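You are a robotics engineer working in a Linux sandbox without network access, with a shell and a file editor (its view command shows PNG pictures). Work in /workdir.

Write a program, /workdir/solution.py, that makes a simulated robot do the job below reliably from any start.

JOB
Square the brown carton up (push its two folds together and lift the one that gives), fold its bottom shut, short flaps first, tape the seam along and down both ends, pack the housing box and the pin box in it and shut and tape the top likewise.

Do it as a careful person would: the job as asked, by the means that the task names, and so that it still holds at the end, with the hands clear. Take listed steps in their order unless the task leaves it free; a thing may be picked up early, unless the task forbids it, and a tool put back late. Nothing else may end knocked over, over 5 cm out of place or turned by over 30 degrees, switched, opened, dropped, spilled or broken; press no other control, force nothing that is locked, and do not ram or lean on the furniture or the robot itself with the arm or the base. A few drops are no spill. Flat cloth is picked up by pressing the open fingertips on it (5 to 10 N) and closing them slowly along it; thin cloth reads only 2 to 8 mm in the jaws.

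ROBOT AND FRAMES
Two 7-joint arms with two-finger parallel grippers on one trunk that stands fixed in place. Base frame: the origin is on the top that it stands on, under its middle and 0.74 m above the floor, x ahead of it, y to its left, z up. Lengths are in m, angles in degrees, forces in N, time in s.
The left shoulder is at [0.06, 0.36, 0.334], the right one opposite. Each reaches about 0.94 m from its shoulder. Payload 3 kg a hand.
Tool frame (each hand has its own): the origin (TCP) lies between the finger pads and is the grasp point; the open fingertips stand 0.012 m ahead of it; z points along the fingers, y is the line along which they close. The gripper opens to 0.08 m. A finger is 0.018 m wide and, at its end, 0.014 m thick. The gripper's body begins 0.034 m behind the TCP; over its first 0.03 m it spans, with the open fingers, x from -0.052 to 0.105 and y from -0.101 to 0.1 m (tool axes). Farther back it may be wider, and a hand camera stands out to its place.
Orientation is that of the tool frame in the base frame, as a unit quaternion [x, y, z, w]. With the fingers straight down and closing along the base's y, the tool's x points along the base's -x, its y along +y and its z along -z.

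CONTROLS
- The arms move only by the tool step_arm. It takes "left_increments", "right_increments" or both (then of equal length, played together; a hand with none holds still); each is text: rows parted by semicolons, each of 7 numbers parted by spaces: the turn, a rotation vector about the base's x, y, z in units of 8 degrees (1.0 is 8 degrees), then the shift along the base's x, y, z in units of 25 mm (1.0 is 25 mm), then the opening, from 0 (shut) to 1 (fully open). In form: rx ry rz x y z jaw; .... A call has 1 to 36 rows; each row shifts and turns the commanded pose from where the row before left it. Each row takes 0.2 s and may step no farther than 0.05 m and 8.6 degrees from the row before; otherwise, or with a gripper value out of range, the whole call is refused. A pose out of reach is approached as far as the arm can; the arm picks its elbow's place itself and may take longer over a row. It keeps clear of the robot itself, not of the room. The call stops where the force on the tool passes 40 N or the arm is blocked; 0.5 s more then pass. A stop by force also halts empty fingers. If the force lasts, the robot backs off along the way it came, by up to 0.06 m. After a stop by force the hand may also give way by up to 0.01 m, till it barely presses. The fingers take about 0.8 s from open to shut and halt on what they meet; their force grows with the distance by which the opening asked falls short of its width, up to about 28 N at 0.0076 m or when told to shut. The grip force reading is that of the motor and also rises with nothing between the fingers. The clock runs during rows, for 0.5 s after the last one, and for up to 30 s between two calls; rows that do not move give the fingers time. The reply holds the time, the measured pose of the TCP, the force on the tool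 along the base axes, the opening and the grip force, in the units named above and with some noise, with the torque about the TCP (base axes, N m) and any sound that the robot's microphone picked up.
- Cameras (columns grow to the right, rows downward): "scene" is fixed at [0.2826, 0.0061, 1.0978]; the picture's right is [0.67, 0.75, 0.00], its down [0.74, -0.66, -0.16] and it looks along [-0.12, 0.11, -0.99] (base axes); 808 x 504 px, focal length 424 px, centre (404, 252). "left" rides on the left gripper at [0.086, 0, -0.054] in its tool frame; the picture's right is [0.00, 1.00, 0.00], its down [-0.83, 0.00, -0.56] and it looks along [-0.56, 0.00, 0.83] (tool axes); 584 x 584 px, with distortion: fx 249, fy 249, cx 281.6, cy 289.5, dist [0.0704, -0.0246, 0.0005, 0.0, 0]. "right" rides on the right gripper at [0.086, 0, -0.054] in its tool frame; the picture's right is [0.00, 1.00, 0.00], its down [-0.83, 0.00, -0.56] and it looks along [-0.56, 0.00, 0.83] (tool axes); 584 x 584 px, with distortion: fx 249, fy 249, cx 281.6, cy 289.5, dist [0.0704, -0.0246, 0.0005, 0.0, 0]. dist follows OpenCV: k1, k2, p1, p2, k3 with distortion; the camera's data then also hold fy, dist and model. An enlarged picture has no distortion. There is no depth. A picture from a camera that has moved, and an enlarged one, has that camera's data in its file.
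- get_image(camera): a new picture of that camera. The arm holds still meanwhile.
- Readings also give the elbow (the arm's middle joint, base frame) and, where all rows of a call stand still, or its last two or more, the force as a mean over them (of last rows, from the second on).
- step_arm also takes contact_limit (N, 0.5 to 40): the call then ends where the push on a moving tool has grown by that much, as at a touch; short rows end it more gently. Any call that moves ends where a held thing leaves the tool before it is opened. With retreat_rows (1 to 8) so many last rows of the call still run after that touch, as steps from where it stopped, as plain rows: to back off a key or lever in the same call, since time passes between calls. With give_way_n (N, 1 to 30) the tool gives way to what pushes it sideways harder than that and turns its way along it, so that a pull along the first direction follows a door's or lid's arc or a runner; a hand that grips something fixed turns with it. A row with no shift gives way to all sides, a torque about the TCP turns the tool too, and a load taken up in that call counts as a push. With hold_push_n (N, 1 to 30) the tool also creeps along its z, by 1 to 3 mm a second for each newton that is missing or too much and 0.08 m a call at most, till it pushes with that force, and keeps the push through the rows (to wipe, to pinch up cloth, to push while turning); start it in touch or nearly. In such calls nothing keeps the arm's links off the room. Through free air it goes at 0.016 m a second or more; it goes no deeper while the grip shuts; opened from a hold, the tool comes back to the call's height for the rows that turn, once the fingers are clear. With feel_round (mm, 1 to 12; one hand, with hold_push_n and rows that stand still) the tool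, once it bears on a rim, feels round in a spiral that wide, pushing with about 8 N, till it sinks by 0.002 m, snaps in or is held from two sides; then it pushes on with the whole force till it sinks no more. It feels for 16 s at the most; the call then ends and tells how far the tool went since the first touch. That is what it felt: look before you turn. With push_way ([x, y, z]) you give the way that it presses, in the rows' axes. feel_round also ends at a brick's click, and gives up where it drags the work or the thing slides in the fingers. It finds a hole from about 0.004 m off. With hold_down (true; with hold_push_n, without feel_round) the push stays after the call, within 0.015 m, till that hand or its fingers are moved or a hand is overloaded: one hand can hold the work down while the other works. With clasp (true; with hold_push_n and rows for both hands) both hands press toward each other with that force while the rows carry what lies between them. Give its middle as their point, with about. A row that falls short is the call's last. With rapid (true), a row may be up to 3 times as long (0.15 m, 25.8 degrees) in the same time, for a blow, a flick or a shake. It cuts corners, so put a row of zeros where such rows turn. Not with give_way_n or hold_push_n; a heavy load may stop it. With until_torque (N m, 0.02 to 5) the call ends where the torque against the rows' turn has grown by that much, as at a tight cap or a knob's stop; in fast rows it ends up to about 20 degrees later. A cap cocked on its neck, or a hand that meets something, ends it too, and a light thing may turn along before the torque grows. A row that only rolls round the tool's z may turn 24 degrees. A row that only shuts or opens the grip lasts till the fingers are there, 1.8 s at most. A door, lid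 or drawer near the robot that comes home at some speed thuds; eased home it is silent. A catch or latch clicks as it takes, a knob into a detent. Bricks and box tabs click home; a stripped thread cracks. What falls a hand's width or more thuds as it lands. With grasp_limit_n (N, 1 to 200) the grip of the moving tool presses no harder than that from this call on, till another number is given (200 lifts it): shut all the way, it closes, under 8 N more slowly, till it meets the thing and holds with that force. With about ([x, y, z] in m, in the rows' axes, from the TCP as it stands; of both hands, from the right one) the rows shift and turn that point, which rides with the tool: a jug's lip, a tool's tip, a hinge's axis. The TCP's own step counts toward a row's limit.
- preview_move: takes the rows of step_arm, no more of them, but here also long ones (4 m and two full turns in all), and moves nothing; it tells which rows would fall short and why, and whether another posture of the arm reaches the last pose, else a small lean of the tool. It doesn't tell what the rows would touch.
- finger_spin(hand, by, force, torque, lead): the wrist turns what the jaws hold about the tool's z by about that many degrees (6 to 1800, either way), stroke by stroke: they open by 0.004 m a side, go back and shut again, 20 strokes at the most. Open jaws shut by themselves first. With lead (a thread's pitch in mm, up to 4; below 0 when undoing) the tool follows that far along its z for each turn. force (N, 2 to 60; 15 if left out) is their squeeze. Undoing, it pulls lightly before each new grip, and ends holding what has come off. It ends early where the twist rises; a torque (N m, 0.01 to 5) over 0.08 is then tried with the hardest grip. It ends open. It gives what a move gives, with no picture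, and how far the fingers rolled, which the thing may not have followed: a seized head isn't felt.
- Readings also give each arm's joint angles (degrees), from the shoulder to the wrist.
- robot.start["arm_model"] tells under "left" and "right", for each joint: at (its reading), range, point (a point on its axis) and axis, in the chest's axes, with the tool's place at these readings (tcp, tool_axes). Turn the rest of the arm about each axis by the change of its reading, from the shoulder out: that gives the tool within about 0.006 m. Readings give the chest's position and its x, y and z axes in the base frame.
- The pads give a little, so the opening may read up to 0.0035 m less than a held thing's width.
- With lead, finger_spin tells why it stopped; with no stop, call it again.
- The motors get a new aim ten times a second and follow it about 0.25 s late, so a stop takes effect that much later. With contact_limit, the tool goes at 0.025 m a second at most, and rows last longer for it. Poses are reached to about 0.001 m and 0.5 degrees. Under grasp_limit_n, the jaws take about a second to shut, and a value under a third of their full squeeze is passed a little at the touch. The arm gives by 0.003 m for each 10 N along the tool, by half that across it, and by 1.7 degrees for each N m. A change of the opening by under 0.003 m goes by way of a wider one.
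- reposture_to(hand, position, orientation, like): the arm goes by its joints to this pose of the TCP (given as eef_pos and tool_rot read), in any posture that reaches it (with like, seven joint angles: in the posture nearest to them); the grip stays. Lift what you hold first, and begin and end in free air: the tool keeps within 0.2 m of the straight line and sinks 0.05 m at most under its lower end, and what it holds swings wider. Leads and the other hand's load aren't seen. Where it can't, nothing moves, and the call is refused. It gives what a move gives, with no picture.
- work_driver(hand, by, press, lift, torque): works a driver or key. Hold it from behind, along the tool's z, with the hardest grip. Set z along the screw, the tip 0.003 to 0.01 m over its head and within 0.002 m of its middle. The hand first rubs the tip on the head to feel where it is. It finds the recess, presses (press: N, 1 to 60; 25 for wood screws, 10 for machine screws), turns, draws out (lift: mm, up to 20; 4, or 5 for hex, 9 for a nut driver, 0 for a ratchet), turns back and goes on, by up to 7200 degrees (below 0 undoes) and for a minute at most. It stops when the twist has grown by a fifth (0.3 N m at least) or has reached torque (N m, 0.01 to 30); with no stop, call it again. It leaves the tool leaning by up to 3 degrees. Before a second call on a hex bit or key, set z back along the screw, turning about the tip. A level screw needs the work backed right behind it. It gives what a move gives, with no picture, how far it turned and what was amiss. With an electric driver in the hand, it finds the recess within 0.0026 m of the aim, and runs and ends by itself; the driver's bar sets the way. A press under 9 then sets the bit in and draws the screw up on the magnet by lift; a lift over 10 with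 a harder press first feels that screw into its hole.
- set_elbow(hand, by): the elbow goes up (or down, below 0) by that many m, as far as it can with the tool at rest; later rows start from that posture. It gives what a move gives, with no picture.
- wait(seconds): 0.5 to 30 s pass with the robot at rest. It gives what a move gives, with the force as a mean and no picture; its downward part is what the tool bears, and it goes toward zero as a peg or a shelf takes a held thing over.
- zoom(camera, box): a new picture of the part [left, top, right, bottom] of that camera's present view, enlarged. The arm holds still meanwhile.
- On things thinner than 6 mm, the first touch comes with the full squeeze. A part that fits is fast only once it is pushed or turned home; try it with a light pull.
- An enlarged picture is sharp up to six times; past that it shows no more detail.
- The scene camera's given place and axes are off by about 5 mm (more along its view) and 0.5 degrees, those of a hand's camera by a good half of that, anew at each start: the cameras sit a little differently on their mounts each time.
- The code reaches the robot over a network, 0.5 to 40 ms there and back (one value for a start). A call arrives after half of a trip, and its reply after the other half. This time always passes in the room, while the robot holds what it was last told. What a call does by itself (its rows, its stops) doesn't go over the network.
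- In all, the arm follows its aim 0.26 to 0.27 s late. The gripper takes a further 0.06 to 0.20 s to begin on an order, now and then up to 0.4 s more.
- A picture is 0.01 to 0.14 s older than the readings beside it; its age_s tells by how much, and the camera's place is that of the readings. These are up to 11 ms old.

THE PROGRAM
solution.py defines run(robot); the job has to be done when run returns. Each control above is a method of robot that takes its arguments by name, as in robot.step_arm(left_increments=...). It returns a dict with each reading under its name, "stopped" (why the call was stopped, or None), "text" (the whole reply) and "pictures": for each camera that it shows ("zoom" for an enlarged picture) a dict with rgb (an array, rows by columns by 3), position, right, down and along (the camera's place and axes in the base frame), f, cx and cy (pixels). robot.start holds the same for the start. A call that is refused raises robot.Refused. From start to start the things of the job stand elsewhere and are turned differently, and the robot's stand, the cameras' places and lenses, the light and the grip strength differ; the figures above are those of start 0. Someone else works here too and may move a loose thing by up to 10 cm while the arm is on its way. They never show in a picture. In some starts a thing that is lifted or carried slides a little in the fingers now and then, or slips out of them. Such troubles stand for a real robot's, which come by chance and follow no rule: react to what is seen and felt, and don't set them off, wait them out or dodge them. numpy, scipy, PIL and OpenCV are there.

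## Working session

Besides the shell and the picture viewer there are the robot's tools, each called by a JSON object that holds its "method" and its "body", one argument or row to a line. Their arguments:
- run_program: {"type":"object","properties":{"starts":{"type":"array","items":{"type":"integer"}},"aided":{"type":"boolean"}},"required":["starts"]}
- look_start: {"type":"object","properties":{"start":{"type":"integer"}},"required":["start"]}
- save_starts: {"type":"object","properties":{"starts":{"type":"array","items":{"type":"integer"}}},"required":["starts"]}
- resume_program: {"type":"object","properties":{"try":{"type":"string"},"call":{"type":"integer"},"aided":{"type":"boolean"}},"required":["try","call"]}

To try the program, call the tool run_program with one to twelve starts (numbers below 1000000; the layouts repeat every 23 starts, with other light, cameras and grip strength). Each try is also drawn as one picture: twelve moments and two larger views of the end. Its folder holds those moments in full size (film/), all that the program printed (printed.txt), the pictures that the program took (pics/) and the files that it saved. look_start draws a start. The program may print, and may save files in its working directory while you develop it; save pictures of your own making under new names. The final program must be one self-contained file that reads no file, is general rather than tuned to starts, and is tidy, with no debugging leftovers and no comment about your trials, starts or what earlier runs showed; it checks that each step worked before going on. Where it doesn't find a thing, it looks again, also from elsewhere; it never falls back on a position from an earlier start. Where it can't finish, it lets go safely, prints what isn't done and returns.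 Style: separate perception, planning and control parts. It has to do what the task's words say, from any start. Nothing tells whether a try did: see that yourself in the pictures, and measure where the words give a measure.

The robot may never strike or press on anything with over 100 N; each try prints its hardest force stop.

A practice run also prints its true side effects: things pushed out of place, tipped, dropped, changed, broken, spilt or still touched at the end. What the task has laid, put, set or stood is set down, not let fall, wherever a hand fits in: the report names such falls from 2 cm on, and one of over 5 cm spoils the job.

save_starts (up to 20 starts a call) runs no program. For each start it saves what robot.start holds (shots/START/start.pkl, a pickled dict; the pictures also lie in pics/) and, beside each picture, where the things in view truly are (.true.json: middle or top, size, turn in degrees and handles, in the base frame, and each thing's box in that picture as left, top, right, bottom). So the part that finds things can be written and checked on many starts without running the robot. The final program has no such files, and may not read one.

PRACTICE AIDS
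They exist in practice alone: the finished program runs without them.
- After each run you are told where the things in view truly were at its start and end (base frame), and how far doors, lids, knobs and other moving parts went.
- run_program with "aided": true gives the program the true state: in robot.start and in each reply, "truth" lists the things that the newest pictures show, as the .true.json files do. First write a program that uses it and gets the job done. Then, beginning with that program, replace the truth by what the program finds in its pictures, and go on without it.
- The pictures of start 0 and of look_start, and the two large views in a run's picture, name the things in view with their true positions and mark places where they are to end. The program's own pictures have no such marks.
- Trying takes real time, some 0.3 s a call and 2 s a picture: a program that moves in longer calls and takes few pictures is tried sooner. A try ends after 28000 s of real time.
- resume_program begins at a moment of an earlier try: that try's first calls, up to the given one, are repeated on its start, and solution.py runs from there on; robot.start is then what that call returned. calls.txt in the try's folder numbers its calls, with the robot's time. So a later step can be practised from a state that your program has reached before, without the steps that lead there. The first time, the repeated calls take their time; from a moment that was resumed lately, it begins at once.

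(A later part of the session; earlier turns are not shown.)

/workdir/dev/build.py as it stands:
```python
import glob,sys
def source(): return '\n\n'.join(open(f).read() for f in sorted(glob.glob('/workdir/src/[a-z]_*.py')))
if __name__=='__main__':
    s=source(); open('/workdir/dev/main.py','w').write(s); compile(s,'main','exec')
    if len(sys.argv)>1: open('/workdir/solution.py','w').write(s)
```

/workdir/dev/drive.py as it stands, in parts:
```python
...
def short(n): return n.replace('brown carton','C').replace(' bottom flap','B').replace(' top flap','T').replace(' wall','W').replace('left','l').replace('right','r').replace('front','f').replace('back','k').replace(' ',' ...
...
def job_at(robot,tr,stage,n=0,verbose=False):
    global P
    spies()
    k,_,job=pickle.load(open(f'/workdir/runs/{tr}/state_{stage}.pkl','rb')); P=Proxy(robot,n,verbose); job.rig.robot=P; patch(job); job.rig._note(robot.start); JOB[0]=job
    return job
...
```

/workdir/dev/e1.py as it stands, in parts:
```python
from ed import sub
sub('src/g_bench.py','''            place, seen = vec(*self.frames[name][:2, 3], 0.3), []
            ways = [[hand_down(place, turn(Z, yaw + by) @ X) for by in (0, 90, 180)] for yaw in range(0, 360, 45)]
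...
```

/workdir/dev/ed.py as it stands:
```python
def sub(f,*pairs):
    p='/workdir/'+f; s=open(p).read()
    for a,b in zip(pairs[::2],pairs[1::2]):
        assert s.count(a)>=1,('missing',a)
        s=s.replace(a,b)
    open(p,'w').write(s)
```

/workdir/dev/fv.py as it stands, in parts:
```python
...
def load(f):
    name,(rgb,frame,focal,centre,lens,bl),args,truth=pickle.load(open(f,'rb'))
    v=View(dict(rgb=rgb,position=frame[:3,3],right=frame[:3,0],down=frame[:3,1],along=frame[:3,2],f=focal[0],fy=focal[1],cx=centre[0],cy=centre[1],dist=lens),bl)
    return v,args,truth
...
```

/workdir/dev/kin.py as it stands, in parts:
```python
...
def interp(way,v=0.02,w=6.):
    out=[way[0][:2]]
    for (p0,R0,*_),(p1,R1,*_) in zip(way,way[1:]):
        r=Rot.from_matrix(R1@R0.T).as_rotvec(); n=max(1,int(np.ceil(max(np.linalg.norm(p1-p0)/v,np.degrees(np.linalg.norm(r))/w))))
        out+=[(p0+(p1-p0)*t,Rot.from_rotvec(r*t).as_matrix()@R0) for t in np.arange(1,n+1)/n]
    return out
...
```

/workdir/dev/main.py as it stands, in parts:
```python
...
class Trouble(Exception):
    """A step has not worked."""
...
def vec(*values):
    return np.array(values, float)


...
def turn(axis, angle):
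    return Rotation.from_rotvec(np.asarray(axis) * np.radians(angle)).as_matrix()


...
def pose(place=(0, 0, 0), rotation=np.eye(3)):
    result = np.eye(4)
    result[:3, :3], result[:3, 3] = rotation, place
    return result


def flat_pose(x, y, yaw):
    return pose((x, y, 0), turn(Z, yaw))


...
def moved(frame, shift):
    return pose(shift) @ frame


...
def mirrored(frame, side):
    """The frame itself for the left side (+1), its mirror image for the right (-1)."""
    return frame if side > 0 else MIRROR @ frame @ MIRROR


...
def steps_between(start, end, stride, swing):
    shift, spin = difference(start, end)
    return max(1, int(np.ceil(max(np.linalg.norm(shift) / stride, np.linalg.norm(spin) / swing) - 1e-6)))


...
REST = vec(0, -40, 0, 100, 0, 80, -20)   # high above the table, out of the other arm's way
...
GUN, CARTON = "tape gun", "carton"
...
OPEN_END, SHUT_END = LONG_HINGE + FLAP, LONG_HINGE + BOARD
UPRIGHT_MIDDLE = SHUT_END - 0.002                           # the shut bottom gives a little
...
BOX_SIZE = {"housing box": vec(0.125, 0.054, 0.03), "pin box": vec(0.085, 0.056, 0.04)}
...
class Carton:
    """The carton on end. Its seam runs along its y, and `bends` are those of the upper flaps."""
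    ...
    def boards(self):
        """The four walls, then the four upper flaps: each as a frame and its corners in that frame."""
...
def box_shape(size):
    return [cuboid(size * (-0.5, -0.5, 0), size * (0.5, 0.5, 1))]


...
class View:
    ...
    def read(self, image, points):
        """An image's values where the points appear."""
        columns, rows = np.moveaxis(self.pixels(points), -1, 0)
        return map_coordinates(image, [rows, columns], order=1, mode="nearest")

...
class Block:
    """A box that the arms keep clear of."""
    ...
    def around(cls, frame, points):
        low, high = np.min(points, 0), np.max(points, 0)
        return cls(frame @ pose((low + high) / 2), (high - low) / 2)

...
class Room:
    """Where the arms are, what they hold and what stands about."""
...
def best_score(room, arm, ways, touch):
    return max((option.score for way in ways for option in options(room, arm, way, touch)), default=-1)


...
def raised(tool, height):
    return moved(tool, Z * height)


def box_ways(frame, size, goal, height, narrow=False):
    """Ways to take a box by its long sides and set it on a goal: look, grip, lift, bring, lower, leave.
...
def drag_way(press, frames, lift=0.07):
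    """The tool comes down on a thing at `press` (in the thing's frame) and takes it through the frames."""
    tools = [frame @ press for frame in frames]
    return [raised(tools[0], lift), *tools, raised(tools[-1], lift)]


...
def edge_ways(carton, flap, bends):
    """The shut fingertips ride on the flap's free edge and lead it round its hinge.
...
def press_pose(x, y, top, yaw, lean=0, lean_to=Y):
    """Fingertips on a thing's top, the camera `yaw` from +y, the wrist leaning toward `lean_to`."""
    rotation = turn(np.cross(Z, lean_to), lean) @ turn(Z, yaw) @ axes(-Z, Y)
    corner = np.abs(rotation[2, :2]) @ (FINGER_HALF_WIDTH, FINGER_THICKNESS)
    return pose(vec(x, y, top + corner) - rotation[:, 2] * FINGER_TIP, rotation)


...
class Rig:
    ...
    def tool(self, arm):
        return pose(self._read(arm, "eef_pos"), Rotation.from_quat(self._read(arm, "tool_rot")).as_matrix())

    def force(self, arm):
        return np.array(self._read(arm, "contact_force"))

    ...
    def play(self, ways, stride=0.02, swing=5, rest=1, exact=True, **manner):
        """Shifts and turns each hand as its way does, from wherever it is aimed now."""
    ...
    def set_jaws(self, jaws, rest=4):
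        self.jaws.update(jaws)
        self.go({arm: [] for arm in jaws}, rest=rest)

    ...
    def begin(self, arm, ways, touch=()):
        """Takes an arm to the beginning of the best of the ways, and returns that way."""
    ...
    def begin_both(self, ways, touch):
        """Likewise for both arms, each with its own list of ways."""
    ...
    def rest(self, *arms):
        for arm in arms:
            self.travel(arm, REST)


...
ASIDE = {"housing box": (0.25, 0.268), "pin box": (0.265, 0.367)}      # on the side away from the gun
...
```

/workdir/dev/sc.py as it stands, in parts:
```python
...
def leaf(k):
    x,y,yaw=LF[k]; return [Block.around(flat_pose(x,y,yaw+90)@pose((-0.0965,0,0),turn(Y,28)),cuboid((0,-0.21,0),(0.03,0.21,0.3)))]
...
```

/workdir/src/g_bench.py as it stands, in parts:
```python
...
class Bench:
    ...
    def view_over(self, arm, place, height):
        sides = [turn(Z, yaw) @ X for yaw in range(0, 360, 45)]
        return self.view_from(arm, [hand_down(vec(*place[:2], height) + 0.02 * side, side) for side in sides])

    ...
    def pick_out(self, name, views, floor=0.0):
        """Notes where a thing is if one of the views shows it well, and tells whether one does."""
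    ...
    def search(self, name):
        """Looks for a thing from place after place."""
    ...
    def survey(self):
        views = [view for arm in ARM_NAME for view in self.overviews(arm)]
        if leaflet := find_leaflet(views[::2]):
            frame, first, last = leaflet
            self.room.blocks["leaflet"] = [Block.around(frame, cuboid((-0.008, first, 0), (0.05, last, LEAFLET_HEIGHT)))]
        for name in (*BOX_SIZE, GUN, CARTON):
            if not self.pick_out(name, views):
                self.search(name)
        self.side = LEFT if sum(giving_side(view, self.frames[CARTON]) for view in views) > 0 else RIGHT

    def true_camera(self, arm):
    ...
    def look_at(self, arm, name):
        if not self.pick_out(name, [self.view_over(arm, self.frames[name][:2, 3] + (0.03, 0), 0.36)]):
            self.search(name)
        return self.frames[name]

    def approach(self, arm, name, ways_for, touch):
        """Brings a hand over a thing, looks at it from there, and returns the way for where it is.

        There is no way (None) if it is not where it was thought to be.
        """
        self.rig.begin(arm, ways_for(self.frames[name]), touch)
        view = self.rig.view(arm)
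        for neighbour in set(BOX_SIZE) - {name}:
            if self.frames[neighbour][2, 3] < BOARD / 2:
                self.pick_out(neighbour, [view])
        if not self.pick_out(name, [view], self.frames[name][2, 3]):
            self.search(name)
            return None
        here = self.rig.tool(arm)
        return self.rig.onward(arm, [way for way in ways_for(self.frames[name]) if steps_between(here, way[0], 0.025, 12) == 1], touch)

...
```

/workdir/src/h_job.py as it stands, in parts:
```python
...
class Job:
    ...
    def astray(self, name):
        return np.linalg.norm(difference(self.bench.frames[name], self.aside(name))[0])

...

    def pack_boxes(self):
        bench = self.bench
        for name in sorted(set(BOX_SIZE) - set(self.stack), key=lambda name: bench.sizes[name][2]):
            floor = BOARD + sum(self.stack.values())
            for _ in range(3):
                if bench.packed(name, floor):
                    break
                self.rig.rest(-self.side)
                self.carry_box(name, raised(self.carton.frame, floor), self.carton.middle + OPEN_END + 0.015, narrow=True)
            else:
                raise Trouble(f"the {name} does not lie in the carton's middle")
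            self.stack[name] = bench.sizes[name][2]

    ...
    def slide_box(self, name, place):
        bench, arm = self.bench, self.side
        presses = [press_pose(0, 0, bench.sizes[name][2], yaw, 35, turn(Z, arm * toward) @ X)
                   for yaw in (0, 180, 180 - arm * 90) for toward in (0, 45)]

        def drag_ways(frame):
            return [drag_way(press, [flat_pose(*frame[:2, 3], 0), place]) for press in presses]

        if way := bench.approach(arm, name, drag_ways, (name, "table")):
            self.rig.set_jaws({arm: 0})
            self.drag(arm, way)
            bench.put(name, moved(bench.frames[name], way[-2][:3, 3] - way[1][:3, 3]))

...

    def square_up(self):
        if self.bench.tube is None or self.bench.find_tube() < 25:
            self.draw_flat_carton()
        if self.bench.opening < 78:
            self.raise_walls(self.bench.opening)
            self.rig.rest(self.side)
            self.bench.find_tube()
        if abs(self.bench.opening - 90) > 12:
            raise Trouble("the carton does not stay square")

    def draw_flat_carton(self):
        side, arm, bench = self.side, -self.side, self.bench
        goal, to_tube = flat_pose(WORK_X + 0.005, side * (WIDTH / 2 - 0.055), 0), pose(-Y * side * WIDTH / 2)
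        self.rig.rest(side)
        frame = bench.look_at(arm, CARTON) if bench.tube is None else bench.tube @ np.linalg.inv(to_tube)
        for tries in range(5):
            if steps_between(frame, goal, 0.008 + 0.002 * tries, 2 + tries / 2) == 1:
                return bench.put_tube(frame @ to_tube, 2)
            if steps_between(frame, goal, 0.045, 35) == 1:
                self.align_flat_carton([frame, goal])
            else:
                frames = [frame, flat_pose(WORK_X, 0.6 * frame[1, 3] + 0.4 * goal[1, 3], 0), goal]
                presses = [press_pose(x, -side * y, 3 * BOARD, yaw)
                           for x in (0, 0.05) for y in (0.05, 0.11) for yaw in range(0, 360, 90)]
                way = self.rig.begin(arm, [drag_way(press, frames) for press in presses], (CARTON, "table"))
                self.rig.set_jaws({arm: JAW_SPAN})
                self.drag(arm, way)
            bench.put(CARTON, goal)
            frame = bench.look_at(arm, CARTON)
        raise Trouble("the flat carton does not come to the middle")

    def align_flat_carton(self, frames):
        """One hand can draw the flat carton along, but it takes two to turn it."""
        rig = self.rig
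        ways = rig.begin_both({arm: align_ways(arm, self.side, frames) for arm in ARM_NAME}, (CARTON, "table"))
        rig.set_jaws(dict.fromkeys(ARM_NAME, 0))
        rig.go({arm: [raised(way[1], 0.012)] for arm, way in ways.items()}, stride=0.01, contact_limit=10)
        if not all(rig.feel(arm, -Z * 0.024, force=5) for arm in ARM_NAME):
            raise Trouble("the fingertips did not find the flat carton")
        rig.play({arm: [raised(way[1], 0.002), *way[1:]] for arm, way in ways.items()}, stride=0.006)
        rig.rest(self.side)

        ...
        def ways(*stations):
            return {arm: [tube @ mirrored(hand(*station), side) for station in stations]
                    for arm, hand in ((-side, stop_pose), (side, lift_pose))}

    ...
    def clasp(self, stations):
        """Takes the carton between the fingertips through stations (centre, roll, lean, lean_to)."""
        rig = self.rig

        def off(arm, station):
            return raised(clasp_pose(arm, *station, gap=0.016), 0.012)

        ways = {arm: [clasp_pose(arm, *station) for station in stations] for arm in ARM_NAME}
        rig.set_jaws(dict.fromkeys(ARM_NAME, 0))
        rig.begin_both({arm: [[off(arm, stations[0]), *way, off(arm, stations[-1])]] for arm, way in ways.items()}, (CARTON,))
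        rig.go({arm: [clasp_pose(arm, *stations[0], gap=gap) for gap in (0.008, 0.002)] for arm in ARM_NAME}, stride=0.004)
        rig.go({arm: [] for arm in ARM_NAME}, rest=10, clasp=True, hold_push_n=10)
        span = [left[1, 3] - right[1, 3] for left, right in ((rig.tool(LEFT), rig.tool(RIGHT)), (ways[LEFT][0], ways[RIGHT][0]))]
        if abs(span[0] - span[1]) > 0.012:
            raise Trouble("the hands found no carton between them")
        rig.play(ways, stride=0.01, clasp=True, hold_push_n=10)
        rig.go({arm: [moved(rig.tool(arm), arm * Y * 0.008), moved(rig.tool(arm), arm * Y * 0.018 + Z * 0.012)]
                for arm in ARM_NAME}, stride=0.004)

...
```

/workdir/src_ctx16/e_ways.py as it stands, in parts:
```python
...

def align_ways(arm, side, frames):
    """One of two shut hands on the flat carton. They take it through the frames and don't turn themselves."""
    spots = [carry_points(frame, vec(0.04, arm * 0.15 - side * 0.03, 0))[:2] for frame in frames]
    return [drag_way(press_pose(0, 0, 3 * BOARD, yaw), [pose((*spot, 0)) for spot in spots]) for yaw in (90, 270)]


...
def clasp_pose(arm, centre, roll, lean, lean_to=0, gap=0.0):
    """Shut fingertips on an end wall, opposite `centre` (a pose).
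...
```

```bash
cd /workdir/dev; cat > ts.py <<'E'
from sc import *
side=int(sys.argv[1]); name=sys.argv[2]+' box'; other=[n for n in BOX_SIZE if n!=name][0]
def aside(n): return mirrored(flat_pose(*ASIDE[n],0),-side)
room=Room({1:REST,-1:REST})
if side<0: room.blocks['leaf']=leaf(11)+leaf(15)
room.blocks[CARTON]=[Block.around(*b) for b in Carton(0.2,0,0,UPRIGHT_MIDDLE).boards()]
if name=='housing box': room.blocks[other]=[Block.around(aside(other),box_shape(BOX_SIZE[other])[0])]
size=BOX_SIZE[name]
keys=[(yaw,lean,to) for yaw in (0,90,180,270) for lean,tos in ((0,[0]),(20,range(0,360,45)),(38,range(0,360,45))) for to in tos]
for dx,dy in [(-0.104,-0.056),(-0.053,-0.055),(0,-0.1),(0.07,-0.07),(-0.07,-0.07),(-0.06,0),(0.1,0),(-0.05,0.03),(-0.04,0.08),(0.07,0.07),(0,0.1)]:
    if side>0 and dx>0.03: continue
    f=moved(aside(name),vec(dx,-side*dy,0)); room.blocks[name]=[Block.around(f,box_shape(size)[0])]
    t=time.time(); touch=(name,'table')
    g=best_score(room,side,box_ways(f,size,raised(flat_pose(0.2,0,0),0.004),UPRIGHT_MIDDLE+OPEN_END+0.015,True),touch+(CARTON,))
    out=[]
    for arm in(side,-side):
        S={k:best_score(room,arm,[mirrored(p,1) for p in [0]][:0]+[drag_way(mirrored(press_pose(0,0,size[2],k[0],k[1],turn(Z,k[2])@X),-side),[f,aside(name)])],touch) for k in keys}
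        out.append([(k,round(S[k],2)) for k in sorted(S,key=S.get)[::-1][:3]])
    print(f[:2,3].round(3),f'grip {g:.2f} far',out[0],'near',out[1],f'{time.time()-t:.0f}s',flush=True)
E
export OMP_NUM_THREADS=1; (python3 ts.py -1 housing > /tmp/a.txt & python3 ts.py -1 pin > /tmp/b.txt; wait); cat /tmp/a.txt /tmp/b.txt | sed 's/np.float64//g'
```

```text
[0.146 0.212] grip -0.28 far [((0, 20, 0), (0.04)), ((0, 38, 0), (-0.12)), ((0, 20, 315), (-0.25))] near [((180, 38, 45), (-0.55)), ((0, 20, 225), (-0.83)), ((270, 38, 315), -1)] 1s
[0.197 0.213] grip 0.01 far [((180, 38, 45), (0.51)), ((0, 20, 45), (0.48)), ((0, 0, 0), (0.36))] near [((0, 38, 0), (0.42)), ((0, 20, 225), (0.19)), ((0, 20, 45), (0.05))] 2s
[0.25  0.168] grip -0.10 far [((0, 20, 45), (0.12)), ((0, 20, 90), (0.02)), ((0, 38, 45), (-0.1))] near [((0, 20, 45), (0.09)), ((0, 20, 90), (0.02)), ((0, 38, 45), (-0.1))] 2s
[0.32  0.198] grip 0.22 far [((180, 38, 45), (0.75)), ((180, 20, 45), (0.72)), ((0, 20, 45), (0.67))] near [((180, 38, 45), (0.43)), ((270, 20, 90), (0.22)), ((180, 20, 0), (0.13))] 4s
[0.18  0.198] grip -0.04 far [((0, 20, 45), (0.45)), ((0, 20, 0), (0.31)), ((0, 0, 0), (0.29))] near [((0, 38, 0), (0.37)), ((0, 20, 45), (0.07)), ((0, 20, 315), (-0.31))] 1s
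[0.19  0.268] grip -0.56 far [((180, 38, 0), (0.65)), ((0, 38, 0), (0.65)), ((270, 20, 0), (0.54))] near [((180, 38, 0), (0.25)), ((0, 38, 0), (0.25)), ((90, 38, 0), (0.25))] 1s
[0.35  0.268] grip 0.40 far [((180, 20, 0), (1.06)), ((0, 20, 0), (0.94)), ((180, 20, 45), (0.72))] near [((0, 38, 0), (0.9)), ((270, 20, 225), (0.58)), ((180, 38, 0), (0.53))] 4s
[0.2   0.298] grip -0.90 far [((180, 38, 0), (0.43)), ((0, 38, 0), (0.43)), ((0, 38, 315), (0.43))] near [((180, 38, 0), (0.24)), ((0, 38, 0), (0.24)), ((90, 38, 0), (0.03))] 1s
[0.21  0.348] grip -1.29 far [((270, 38, 315), (0.13)), ((270, 20, 0), (0.05)), ((90, 38, 0), (0.02))] near [((90, 38, 0), (0.02)), ((270, 38, 0), (-0.38)), ((270, 20, 90), (-0.42))] 1s
[0.32  0.338] grip 0.40 far [((90, 38, 315), (0.43)), ((180, 38, 315), (0.43)), ((270, 38, 315), (0.43))] near [((0, 38, 315), (0.56)), ((270, 38, 315), (0.51)), ((90, 38, 315), (0.51))] 3s
[0.25  0.368] grip -0.34 far [((270, 38, 315), (0.16)), ((90, 38, 315), (0.16)), ((90, 20, 0), (0.05))] near [((270, 38, 315), (0.16)), ((90, 38, 315), (0.16)), ((270, 38, 0), (0.02))] 2s
[0.161 0.311] grip -1.00 far [((270, 38, 315), (-0.04)), ((270, 38, 0), (-0.24)), ((90, 38, 315), (-0.6))] near [((270, 38, 315), -1), ((270, 38, 270), -1), ((270, 38, 225), -1)] 1s
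[0.212 0.312] grip -0.14 far [((270, 38, 315), (0.91)), ((270, 20, 0), (0.88)), ((270, 20, 315), (0.67))] near [((90, 38, 0), (0.33)), ((180, 38, 0), (0.33)), ((0, 38, 0), (0.33))] 1s
[0.265 0.267] grip 0.40 far [((270, 20, 0), (1.38)), ((180, 20, 0), (1.04)), ((0, 20, 0), (1.04))] near [((0, 38, 0), (1.02)), ((270, 38, 0), (1.01)), ((90, 38, 0), (1.01))] 3s
[0.335 0.297] grip 0.40 far [((270, 20, 0), (1.47)), ((270, 20, 315), (1.25)), ((180, 20, 0), (1.04))] near [((270, 38, 0), (1.0)), ((90, 38, 0), (1.0)), ((0, 38, 0), (0.98))] 4s
[0.195 0.297] grip -0.40 far [((270, 38, 315), (0.59)), ((270, 20, 0), (0.55)), ((180, 38, 315), (0.44))] near [((90, 38, 0), (0.2)), ((180, 38, 0), (0.04)), ((0, 38, 0), (0.04))] 1s
[0.205 0.367] grip -1.00 far [((270, 38, 315), (0.73)), ((270, 20, 0), (0.35)), ((270, 20, 315), (0.07))] near [((270, 38, 45), (0.24)), ((180, 38, 0), (0.22)), ((0, 38, 0), (0.22))] 1s
[0.365 0.367] grip 0.40 far [((180, 38, 315), (1.47)), ((270, 38, 315), (1.47)), ((270, 20, 315), (1.43))] near [((0, 38, 0), (1.03)), ((270, 38, 0), (1.02)), ((90, 38, 0), (1.02))] 4s
[0.215 0.397] grip -1.00 far [((270, 38, 315), (0.97)), ((270, 20, 0), (0.61)), ((270, 20, 315), (0.42))] near [((180, 38, 0), (0.5)), ((0, 38, 0), (0.5)), ((90, 38, 0), (0.5))] 1s
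[0.225 0.447] grip -1.00 far [((270, 38, 315), (0.93)), ((180, 38, 315), (0.3)), ((0, 38, 315), (0.3))] near [((180, 38, 45), (0.85)), ((90, 38, 45), (0.85)), ((0, 38, 45), (0.85))] 1s
[0.335 0.437] grip -1.00 far [((270, 20, 270), (1.08)), ((270, 38, 315), (0.9)), ((180, 38, 315), (0.9))] near [((270, 38, 0), (1.06)), ((90, 38, 0), (1.06)), ((0, 38, 0), (1.03))] 2s
[0.265 0.467] grip -1.00 far [((180, 38, 315), (0.99)), ((90, 38, 315), (0.99)), ((270, 38, 315), (0.99))] near [((0, 38, 0), (1.05)), ((90, 38, 0), (1.03)), ((270, 38, 0), (1.03))] 2s
```

```bash
cd /workdir; python3 - <<'E'
import sys; sys.path.insert(0,'dev')
from ed import sub
sub('src/e_ways.py',
'''def align_ways(''','''def slide_ways(frame, size, goal):
    """Shut fingertips on a box slide it to a goal. The wrist leans forward, away from the post and the arms' feet."""
    spots = [frame[:2, 3] + frame[:2, 0] * size[0] * part for part in (0, 0.3, -0.3)]
    return [drag_way(press_pose(*spot, size[2], yaw, lean, turn(Z, toward) @ X), [pose(), pose(goal[:3, 3] - frame[:3, 3])])
            for spot, yaw, lean, toward in itertools.product(spots, range(0, 360, 90), (20, 36), (0, 45, -45))]


def align_ways(''')
sub('src/g_bench.py',
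'''            self.search(name)
            return None
        here''','''            hidden = steps_between(self.frames[name], self.look_at(arm, name), 0.01, 10) == 1
            return self.rig.begin(arm, ways_for(self.frames[name]), touch) if hidden else None
        here''',
'''    def approach(''','''    def find_boxes(self, arm, place):
        view = self.view_over(arm, place, 0.45)
        for name in BOX_SIZE:
            if not self.pick_out(name, [view]):
                self.search(name)

    def approach(''')
sub('src/h_job.py',
'''        bench, arm = self.bench, self.side
        presses = [press_pose(0, 0, bench.sizes[name][2], yaw, 35, turn(Z, arm * toward) @ X)
                   for yaw in (0, 180, 180 - arm * 90) for toward in (0, 45)]

        def drag_ways(frame):
            return [drag_way(press, [flat_pose(*frame[:2, 3], 0), place]) for press in presses]

        if way := bench.approach(arm, name, drag_ways, (name, "table")):
''','''        def ways(frame):
            return slide_ways(frame, bench.sizes[name], place)

        bench, arm, touch = self.bench, self.side, (name, "table")
        self.rig.rest(-arm)
        if best_score(self.room, arm, ways(bench.frames[name]), touch) > 0 and (way := bench.approach(arm, name, ways, touch)):
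''',
'''    def pack_boxes(self):''','''    def keep_boxes_aside(self):
        """Makes sure of the room beside the carton before the hands work low down there."""
        self.bench.find_boxes(-self.side, np.mean([self.aside(name)[:2, 3] for name in BOX_SIZE], 0))
        for name in [*BOX_SIZE] * 2:
            if self.astray(name) > 0.025:
                self.slide_box(name, self.aside(name))
        self.rig.rest(self.side)

    def pack_boxes(self):''',
'''    def square_up(self):
''','''    def square_up(self):
        self.keep_boxes_aside()
''',
'''        self.rig.rest(side)
        frame = bench.look_at(arm, CARTON)''','''        frame = bench.look_at(arm, CARTON)''',
'''        rig.set_jaws(dict.fromkeys(ARM_NAME, 0))
        rig.begin_both({arm: [[off(''','''        self.keep_boxes_aside()
        rig.set_jaws(dict.fromkeys(ARM_NAME, 0))
        rig.begin_both({arm: [[off(''',
'''        rig.go({arm: [clasp_pose(arm, *stations[0], gap=gap) for gap in (0.008, 0.002)] for arm in ARM_NAME}, stride=0.004)
''','''        if rig.go({arm: [clasp_pose(arm, *stations[0], gap=gap) for gap in (0.008, 0.002)] for arm in ARM_NAME},
                  stride=0.004, contact_limit=15):
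            raise Trouble("a hand met something beside the carton")
''')
E
grep -n "While" runs/101_start33/log.txt runs/101_start35/log.txt; n=$(grep -n "While" runs/101_start33/log.txt | cut -d: -f1); sed -n $((n-24)),$((n+22))p runs/101_start33/log.txt | grep -v "a0.00" | cut -c1-170 | sed 's/\b0\././g'
```

```text
runs/101_start33/log.txt:307:While trying to pack the boxes: a finger met something beside the pin box.
runs/101_start35/log.txt:156:While trying to fold the bottom's long flaps: a flap did not follow the fingertips.
runs/101_start35/log.txt:167:While trying to fold the bottom's long flaps: the carton is not to be seen.
runs/101_start35/log.txt:174:While trying to tape the bottom: the fingertips did not find what they were to drag.
   [437|pic36] find_box [.252, .269, .618] a1.00 v1.00 | 
   [437|pic36] find_box [.253, .269, -10.703] a0.21 v1.00 | 
   [437|pic36] find_box [.288, .268, 179.812] a0.76 v1.00 | 
   [437] plan right .26 [47, 33, 31, 103, -22, 50, -92]
   [438] r p[.2303, .2678, .0793] F[.0, .2, .1] o0.0759 q[51, 41, 26, 103, -26, 42, -90] 
   [439] r p[.2292, .2696, .0235] F[.3, -.5, .6] o0.0759 q[53, 48, 23, 100, -29, 38, -88] {'contact_limit': 6}
   [440] r p[.2293, .2696, .0236] F[.5, .5, -.3] o0.0521 T0.03 M[.1, -.1, .2] g43 q[53, 48, 23, 100, -29, 38, -88] 
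   [441] r p[.1741, .0046, .189] F[-.2, -.7, -1.0] o0.0521 T0.01 g43 q[38, -13, 37, 153, 8, 45, -112] 
   [442] r p[.1751, .0039, .048] F[.0, .6, -.8] o0.0521 T-.02 g43 q[39, 16, 29, 152, -28, 23, -85] 
   [443] r p[.1739, .004, .031] F[.4, .8, .1] o0.0521 T-.02 g43 q[42, 20, 25, 151, -33, 21, -81] {'contact_limit': 2.5} stopped in row 10 (right hand): the force o
   [444] r p[.1749, .0035, .031] F[.1, .2, -.6] o0.0638 M[.1, -.1, .2] q[41, 20, 25, 151, -33, 21, -82] 
   [445] r p[.1747, .0042, .2623] F[-.1, 1.2, -1.1] o0.0638 q[39, -23, 34, 149, 12, 59, -116] 
   [450|pic37] fit_carton [.201, -.001, -1.077, 2.223, .022, 1.56, -.304, 2.761] a0.95 v1.00 | 
   [450|pic37] find_box [.198, -.0, -1.929] a1.00 v1.00 | 
   [452|pic38] fit_carton [.201, -.001, -1.038, 2.179, -.175, 1.637, -.312, 2.722] a0.94 v1.00 | 
   [455] r p[.4118, -.3594, .7901] F[-.8, -.3, -.4] o0.0761 M[-.0, -.0, .3] q[0, -40, 0, 100, 0, 80, -20] 
   [455] plan right .27 [36, 76, 77, 67, -72, 84, -81]
   [459|pic39] find_box [.264, .367, 180.455] a1.00 v1.00 | 
   [459|pic39] find_box [.267, .367, 169.367] a0.30 v1.00 | 
   [459|pic39] find_box [.28, .368, 181.799] a0.72 v1.00 | 
   [459] plan right .24 [37, 73, 73, 66, -68, 83, -81]
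   [460] r p[.2622, .3686, .0891] F[-1.2, .5, .0] o0.0761 q[38, 78, 68, 66, -70, 75, -81] 
   [461] r p[.2608, .3668, .0524] F[.7, .2, .2] o0.0761 q[38, 82, 67, 66, -72, 73, -81] {'contact_limit': 6} stopped in row 10 (right hand): the force on the tool c
While trying to pack the boxes: a finger met something beside the pin box.
   [462] r p[.2608, .3668, .0524] F[-1.0, .2, -.1] o0.0799 M[-.1, .0, .2] q[38, 82, 67, 66, -72, 73, -81] 
   [463] r p[.2604, .3656, .2315] F[.0, -1.3, -.5] o0.0799 q[37, 68, 74, 65, -64, 86, -82] 
   [470|pic40] fit_carton [.201, -.001, -1.038, 2.132, -.099, 1.795, -.202, 2.741] a0.95 v1.00 | 
   [473] r p[.4119, -.3597, .7903] F[1.2, .4, -.9] o0.0762 M[.1, .3, .1] q[1, -40, 0, 100, -1, 80, -20] 
   [473] plan right .27 [35, 80, 83, 66, -78, 88, -80]
   [477|pic41] find_box [.224, .332, 180.007] a1.00 v1.00 | 
   [477|pic41] find_box [.229, .332, 169.171] a0.39 v1.00 | 
   [477|pic41] find_box [.25, .339, 176.879] a0.71 v1.00 | 
   [477] plan right NONE best -9.00
   [481|pic42] find_box [.222, .332, 179.922] a1.00 v1.00 | 
   [481|pic42] find_box [.238, .324, 180.897] a0.32 v1.00 | 
   [481|pic42] find_box [.255, .327, 176.912] a0.32 v1.00 | 
   [482] r p[.2295, .3263, .1291] F[-.4, -.7, -.7] o0.0003 T-.01 M[.0, .0, .0] g31 q[48, 41, 28, 101, 29, 30, -136] 
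   [483] r p[.227, .3263, .0704] F[.2, .6, .3] o0.0003 T0.0 g30 q[48, 49, 29, 99, 28, 25, -139] {'contact_limit': 10}
   [484] r p[.2268, .3273, .059] F[.5, .3, .7] o0.0003 T0.03 g30 q[48, 50, 29, 98, 28, 25, -139] {'contact_limit': 2.5} stopped in row 8 (right hand): the force on 
   [485] r p[.2267, .3273, .0589] F[-1.3, -2.5, 6.7] o0.0003 T-.08 M[-.7, -1.7, 6.0] g31 q[48, 50, 29, 98, 28, 25, -139] {'hold_push_n': 6}
   [486] r p[.2693, .3622, .059] F[-.9, -1.9, 5.9] o0.0003 T-.06 g31 q[50, 56, 25, 85, 23, 32, -136] {'hold_push_n': 6}
   [487] r p[.2686, .3623, .1252] F[.5, -.7, .0] o0.0003 T0.01 g30 q[49, 49, 26, 88, 23, 36, -133] 
   [488] r p[.2686, .3624, .1251] F[-.8, -.1, .5] o0.076 M[-.0, -.1, .1] q[49, 49, 26, 88, 23, 36, -133] 
   [488] plan right .24 [37, 71, 70, 67, -65, 81, -81]
   [492|pic43] find_box [.265, .365, 182.915] a1.00 v1.00 | 
```

```bash
cd /workdir; awk '/== 5 /,/== 7 /' runs/101_start35/log.txt | cut -c1-190 | sed 's/\b0\././g' | head -52
```

```text
== 5 fold the bottom's long flaps call 199 t 422
   [204|pic20] fit_carton [.201, .004, -1.971, -2.089, 95.0, 94.717, -.098, -1.242] a0.99 v1.00 | 
   [207] l p[.2926, -.0415, .3149] F[.5, .0, -.3] o0.0001 T-.01 M[-.1, -.2, -.0] g19 q[64, -13, -4, 136, -1, 57, -121] 
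   [208] l p[.2921, -.0425, .2916] F[-.4, .0, -.4] o0.0001 T-.01 g20 q[64, -11, -4, 138, -1, 54, -121] 
   [209] l p[.2912, -.0421, .2853] F[.1, .0, 1.9] o0.0001 T-.01 g19 q[64, -11, -4, 138, -1, 52, -121] {'contact_limit': 2} stopped in row 8 (left hand): the force on the tool changed b
   [210] l p[.2062, -.0388, .2027] F[.6, -.1, -.6] o0.0001 T0.01 g19 q[67, -9, 3, 150, 0, 38, -112] {'contact_limit': 25}
   [211] l p[.2062, -.0389, .203] F[-.5, -.2, .1] o0.0001 T0.01 M[.1, .0, -.1] g19 q[67, -9, 3, 150, 0, 38, -112] {'contact_limit': 25}
   [212] l p[.2381, -.0394, .3159] F[.2, .0, -.5] o0.0001 T0.0 g20 q[65, -18, 1, 140, 0, 58, -116] 
   [215|pic21] fit_carton [.208, .004, -2.029, -2.236, 94.872, 94.558, 14.595, -.92] a0.99 v1.00 | 
While trying to fold the bottom's long flaps: a flap did not follow the fingertips.
   [216] r p[.4116, -.3603, .7906] F[.4, .5, .1] o0.0793 M[.1, .1, -.1] q[0, -40, 0, 100, 0, 80, -20] 
   [223|pic22] fit_carton [.21, .003, -2.224, -1.97, 94.872, 94.485, 47.221, -1.602] a0.93 v1.00 | 
   [226] l p[.1158, .0093, .3147] F[-.3, -.4, .0] o0.0001 T0.02 M[-.2, .1, -.1] g19 q[69, -34, 11, 154, 7, 60, 73] 
   [227] l p[.1167, .0109, .292] F[.1, -.4, .2] o0.0001 T0.01 g20 q[69, -33, 12, 156, 8, 57, 72] 
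   [228] l p[.1155, .0102, .2854] F[.6, .7, .5] o0.0001 T-.02 g20 q[69, -32, 12, 157, 8, 55, 73] {'contact_limit': 2} stopped in row 7 (left hand): the force on the tool changed by as
   [229] l p[.2045, .0061, .2054] F[1.0, -1.5, 4.2] o0.0001 T0.0 g20 q[61, -17, 7, 158, 3, 38, 63] {'contact_limit': 25}
   [230] l p[.2045, .0062, .2054] F[.5, -.5, 3.4] o0.0001 T0.0 M[1.2, -1.3, 3.5] g19 q[61, -17, 7, 158, 3, 38, 63] {'contact_limit': 25}
   [231] l p[.171, .0068, .3132] F[-.1, .6, .2] o0.0001 T-.01 g19 q[65, -31, 8, 152, 5, 59, 67] 
   [234|pic23] fit_carton [.23, .001, -1.895, -1.682, 94.797, 94.409, 48.96, 14.898] a0.62 v1.00 | 
   [236|pic24] fit_carton [.207, .002, .877, -3.834, 94.822, 94.348, 48.261, 48.012] a0.66 v1.00 | 
While trying to fold the bottom's long flaps: the carton is not to be seen.
   [237] r p[.4117, -.3603, .7906] F[.6, -.5, .9] o0.0793 M[.1, .2, -.2] q[0, -40, 0, 100, 0, 80, -20] 
   [244|pic25] fit_carton [.198, .003, -1.815, -1.693, 94.872, 94.43, 90.299, 89.436] a0.92 v1.00 | 
== 6 tape the bottom call 244 t 505
   [247|pic26] fit_carton [.199, .003, -1.747, -1.86, 94.872, 94.384, 90.591, 45.04] a0.98 v1.00 | 
   [250] l p[.1993, .0033, .2731] F[.3, -.2, -1.0] o0.08 M[-.1, .1, -.1] q[69, -24, 0, 153, 0, 51, -23] 
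   [251] l p[.2014, .0021, .2219] F[.5, -.1, 3.8] o0.08 q[68, -19, 1, 157, -1, 41, -22] {'contact_limit': 10} stopped in row 8 (left hand): the force on the tool changed by as much as w
While trying to tape the bottom: the fingertips did not find what they were to drag.
   [252] l p[.2014, .0021, .2218] F[-.8, .4, 4.0] o0.08 M[-.5, -.1, 4.5] q[68, -19, 1, 157, -1, 41, -22] 
   [253] l p[.1988, .0028, .318] F[-.8, -.4, -.4] o0.08 q[68, -28, 1, 149, 0, 59, -22] 
   [254] r p[.4117, -.3603, .7906] F[.4, .0, 1.0] o0.0793 M[-.1, -.2, .2] q[0, -40, 0, 100, 0, 80, -20] 
   [261|pic27] fit_carton [.243, .001, -.664, -2.345, 94.872, 94.313, 90.715, 45.661] a1.00 v1.00 | 
   [264] l p[.2434, .0006, .2744] F[-.4, -.4, 3.2] o0.0798 M[-.9, -.7, 3.9] q[59, -21, 4, 150, 2, 51, -29] 
   [265] l p[.2419, .0006, .2163] F[-1.2, -.6, 6.1] o0.0802 q[59, -15, 4, 154, 1, 40, -28] {'contact_limit': 10}
   [266] l p[.243, .0005, .2173] F[-1.7, .2, 4.3] o0.0802 q[59, -15, 4, 154, 1, 40, -28] {'contact_limit': 2.5} stopped in row 2 (left hand): the force on the tool changed by as much as 
   [267] l p[.2421, .0007, .2156] F[-1.3, -.2, 4.3] o0.0802 M[-.9, .2, 4.2] q[59, -14, 4, 154, 1, 40, -28] {'hold_push_n': 5}
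   [268] l p[.1897, -.0499, .2132] F[.0, -.1, 5.4] o0.0802 q[63, -10, 10, 149, 3, 40, -22] {'hold_push_n': 5}
   [269] l p[.1886, -.0477, .2813] F[.1, .4, .0] o0.0802 q[63, -17, 10, 145, 4, 52, -23] 
   [272|pic28] fit_carton [.235, -.051, -6.394, -1.547, 94.872, 94.256, 90.707, 45.217] a1.00 v1.00 | 
   [274] l p[.235, -.0507, .2734] F[-.3, .1, 2.2] o0.0801 M[-.7, -.1, 2.2] q[62, -13, 4, 142, 1, 50, -30] 
   [275] l p[.2332, -.0517, .2165] F[-3.2, 1.3, 6.0] o0.0793 q[62, -7, 5, 146, 1, 41, -30] {'contact_limit': 10}
   [276] l p[.2332, -.0521, .2175] F[.1, -.2, 2.4] o0.08 q[62, -7, 5, 146, 0, 41, -30] {'contact_limit': 2.5} stopped in row 2 (left hand): the force on the tool changed by as much as w
   [277] l p[.2339, -.0515, .2145] F[-.6, -1.1, 3.5] o0.0799 M[-.9, -.2, 3.2] q[62, -7, 5, 146, 1, 41, -30] {'hold_push_n': 5}
   [278] l p[.1897, -.0502, .2122] F[-.8, .8, 4.9] o0.0798 q[64, -9, 9, 149, 2, 40, -22] {'hold_push_n': 5}
   [279] l p[.19, -.0516, .2802] F[-.2, .2, .3] o0.08 q[64, -16, 9, 144, 3, 52, -23] 
   [282|pic29] fit_carton [.222, -.052, .249, -2.354, 94.872, 94.23, 90.667, 45.199] a0.94 v1.00 | 
   [284] l p[.222, -.0517, .273] F[-.3, .2, -.7] o0.08 M[-.1, .2, .2] q[62, -14, 6, 143, 2, 51, -22] 
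   [285] l p[.2221, -.0521, .2183] F[-1.4, -.7, 8.3] o0.0799 q[62, -8, 7, 147, 1, 41, -22] {'contact_limit': 10}
   [286] l p[.2223, -.0517, .22] F[.1, -2.2, 3.8] o0.08 q[62, -8, 7, 147, 1, 41, -22] {'contact_limit': 2.5} stopped in row 2 (left hand): the force on the tool changed by as much as was
   [287] l p[.2219, -.0515, .22] F[.3, -1.5, 4.7] o0.08 M[.9, -1.8, 4.6] q[62, -8, 7, 147, 2, 41, -22] {'hold_push_n': 5}
   [288] l p[.1902, -.0487, .2197] F[.5, 1.9, 5.1] o0.08 q[63, -11, 9, 149, 2, 41, -22] {'hold_push_n': 5}
   [289] l p[.1902, -.0468, .2882] F[.1, -.2, .3] o0.08 q[63, -18, 9, 145, 3, 53, -23] 
```

```bash
cd /workdir; ls runs/101_start35/pics/*.png | sed -n 23,33p | xargs -n1 basename | tr '\n' ' '; F=$(ls runs/101_start35/pics/*.png | sed -n 24,31p | xargs -n1 basename | cut -c1-3 | tr '\n' ',' | sed 's/,$//'); python3 dev/sheet.py 101_35 $F -c 4 -h 380; ls runs/101_start35/fit_*
```

```text
245_left.png 257_left.png 265_left.png 277_left.png 279_left.png 287_left.png 290_left.png 306_left.png 318_left.png 328_left.png 339_left.png ['/workdir/runs/101_start35'] 8
runs/101_start35/fit_0127.pkl
runs/101_start35/fit_0147.pkl
runs/101_start35/fit_0150.pkl
runs/101_start35/fit_0160.pkl
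runs/101_start35/fit_0177.pkl
runs/101_start35/fit_0187.pkl
runs/101_start35/fit_0204.pkl
runs/101_start35/fit_0215.pkl
runs/101_start35/fit_0223.pkl
runs/101_start35/fit_0234.pkl
runs/101_start35/fit_0236.pkl
runs/101_start35/fit_0244.pkl
runs/101_start35/fit_0247.pkl
runs/101_start35/fit_0261.pkl
runs/101_start35/fit_0272.pkl
runs/101_start35/fit_0282.pkl
runs/101_start35/fit_0292.pkl
runs/101_start35/fit_0302.pkl
runs/101_start35/fit_0398.pkl
runs/101_start35/fit_0420.pkl
runs/101_start35/fit_0430.pkl
runs/101_start35/fit_0440.pkl
runs/101_start35/fit_0450.pkl
runs/101_start35/fit_0471.pkl
runs/101_start35/fit_0473.pkl
runs/101_start35/fit_0491.pkl
runs/101_start35/fit_0494.pkl
runs/101_start35/fit_0517.pkl
runs/101_start35/fit_0519.pkl
runs/101_start35/fit_0529.pkl
runs/101_start35/fit_0546.pkl
runs/101_start35/fit_0557.pkl
runs/101_start35/fit_0574.pkl
runs/101_start35/fit_0585.pkl
runs/101_start35/fit_0598.pkl
runs/101_start35/fit_0601.pkl
runs/101_start35/fit_0613.pkl
runs/101_start35/fit_0623.pkl
runs/101_start35/fit_0633.pkl
runs/101_start35/fit_0724.pkl
```

View /workdir/view/a.png

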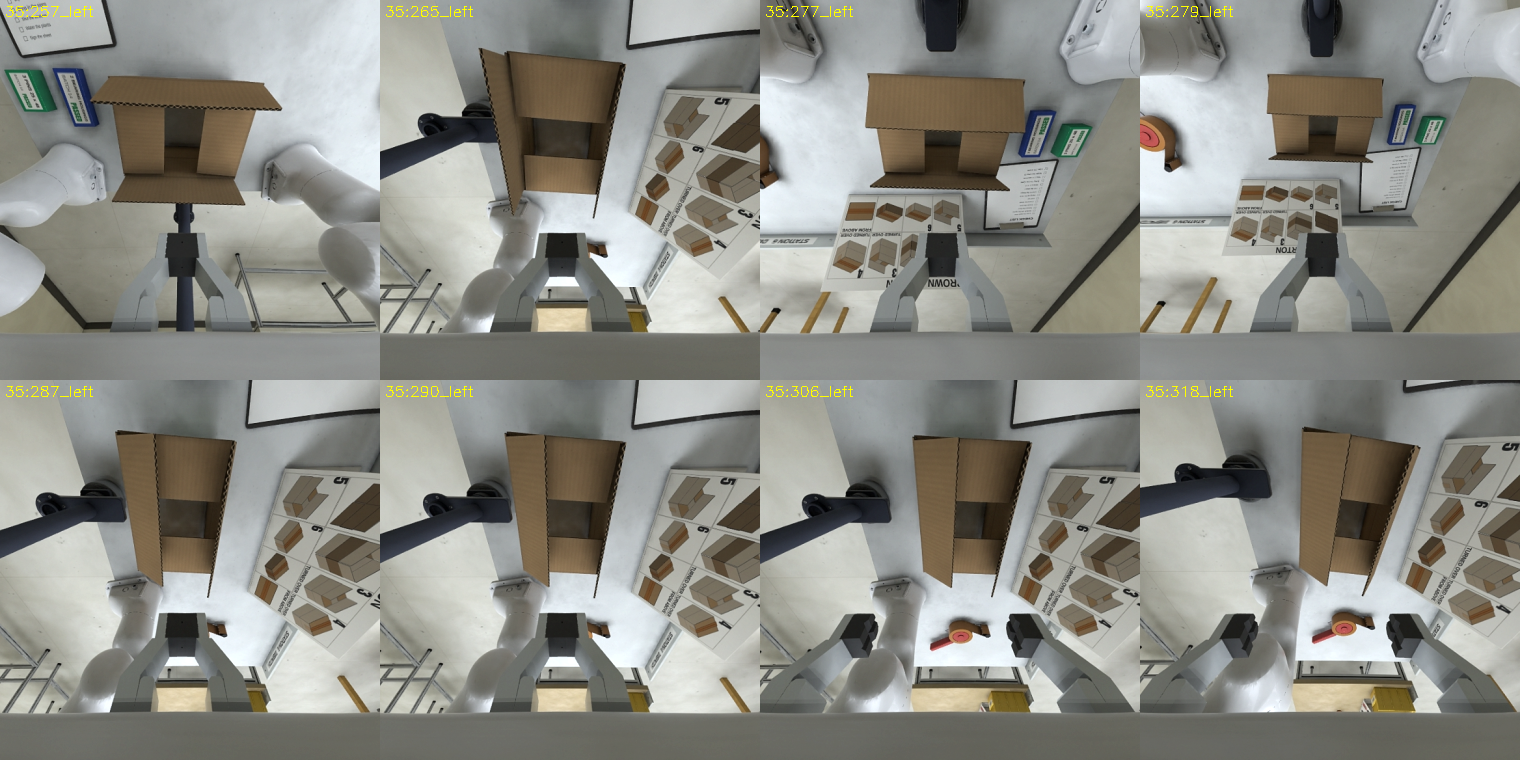

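```bash
cd /workdir; python3 - <<'E'
import re,glob,os
for f in sorted(glob.glob('runs/09*/log.txt')+glob.glob('runs/10*/log.txt')+glob.glob('runs/089*/log.txt')):
    L=open(f).read().split('\n'); out=[]; st=0
    for i,l in enumerate(L):
        if l.startswith('== ') and l[3].isdigit(): st=int(l.split()[1])
        if "{'contact_limit': 25}" in l and "{'contact_limit': 25}" not in L[i+1]:
            j=i-1 if "{'contact_limit': 25}" in L[i-1] else i
            F=eval(re.search(r'F(\[.*?\])',l).group(1)); M=re.search(r'M(\[.*?\])',l); p=eval(re.search(r'p(\[.*?\])',L[j-1]).group(1)); F0=eval(re.search(r'F(\[.*?\])',L[j-1]).group(1))
            bad=any('did not follow' in x for x in L[i:i+5])
            kind='S' if st in(4,9) else '+x' if p[0]>0.2 else '-x'
            out.append(f"{kind}:{eval(M.group(1))[2] if M else F[2]}"+(f"!!(y{p[1]:.3f} t{F0[2]})" if bad else ''))
    if out: print(f[5:-8],*out)
E
```

```text
089_start30 S:1.8 S:2.5 +x:3.9 -x:3.5 S:1.9 S:2.1 +x:3.3 -x:11.5!!(y0.038 t0.2) -x:8.5
089_start38 S:2.8 S:3.1 +x:3.7 -x:3.7 S:1.5 S:2.7 +x:3.3 -x:14.5!!(y-0.040 t0.1) -x:3.9
089_start63 S:2.0 S:2.0 +x:3.8 -x:4.1
089_start82 S:2.4 S:1.3 +x:2.8 -x:3.3
091_start34 S:2.7 S:2.0 +x:2.9 -x:3.0 S:1.3 S:2.8 +x:0.5!!(y0.008 t-0.1) +x:4.0 -x:2.7
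091_start36 S:2.1 S:2.1 +x:4.3 -x:3.1
091_start39 S:2.8 S:1.4 +x:3.5 -x:2.9
091_start47 S:2.4 S:1.8 +x:2.1 -x:3.3 S:1.9 S:2.7 +x:3.8 -x:3.3
100_start105 S:1.9 S:2.1 +x:3.0 -x:3.2 S:2.6 S:2.5 +x:3.3 -x:2.9
100_start118 S:1.7 S:2.8 +x:3.2 -x:3.3 S:2.2 S:2.2 +x:3.3 -x:3.4
100_start131 S:2.7 S:2.5 +x:3.3 -x:3.2 S:2.6 S:2.6 +x:-0.3!!(y-0.002 t0.6) +x:3.3 -x:3.4
100_start62 S:2.3 S:2.5 +x:3.6 -x:3.1 S:2.1 S:2.1 +x:2.9 -x:2.9
101_start33 S:2.5 S:2.3 +x:3.5 -x:3.4 S:2.6 S:1.8 +x:2.9 -x:3.2
101_start35 S:2.4 S:2.4 +x:-0.1!!(y-0.042 t1.9) -x:3.5 S:2.6 S:2.1 +x:3.4 -x:9.3
101_start48 S:1.7 S:2.5 +x:3.9 -x:3.4
101_start74 S:2.0 S:2.1 +x:3.4 -x:3.2 S:2.8 S:1.9 +x:3.5 -x:2.9
```

```bash
cd /workdir; python3 dev/build.py; cat > solution.py <<'E'
import sys; sys.path.insert(0,'/workdir/dev'); import drive,pickle
from main import *
def run(robot):
    job=drive.job_at(robot,'101_start35',5,209,verbose=False); rig=job.rig; arm=1
    name,v,args,_=pickle.load(open('/workdir/runs/101_start35/fit_0204.pkl','rb'))
    c=replace(args[0],x=.201,y=.004,yaw=-1.971,shear=-2.089,bends={'+y':95,'-y':94.7,'+x':-0.098,'-x':-1.24})
    rig.jaws[arm]=0
    bends=np.linspace(c.bends['+x'],90,19)
    first,*arc=min(edge_ways(c,'+x',bends),key=lambda w:np.linalg.norm(w[0][:3,3]-rig.tool(arm)[:3,3]))
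    print(first[:3,3],rig.tool(arm)[:3,3])
    presses = np.interp(bends[1:], (30, 50), (0.0018, 0.0008))
    arc = [rig.tool(arm)]+[raised(tool, rig.tool(arm)[2, 3] - first[2, 3] - press) for tool, press in zip(arc, presses)]
    for i in range(0,12):
        rig.play({arm:arc[i:i+2]},stride=0.004,rest=0,contact_limit=25); F=rig.force(arm); p=rig.tool(arm)[:3,3]
        rig.view(arm); T={drive.short(t['name']):t for t in drive.P.truth}
        print(round(bends[i+1]),(p-arc[i+1][:3,3]).round(4),F,[(k,t.get('now'),t.get('centre')) for k,t in T.items() if k in('CfB','CkB','CfW','CkW')])
E
```

```text
(no output)
```

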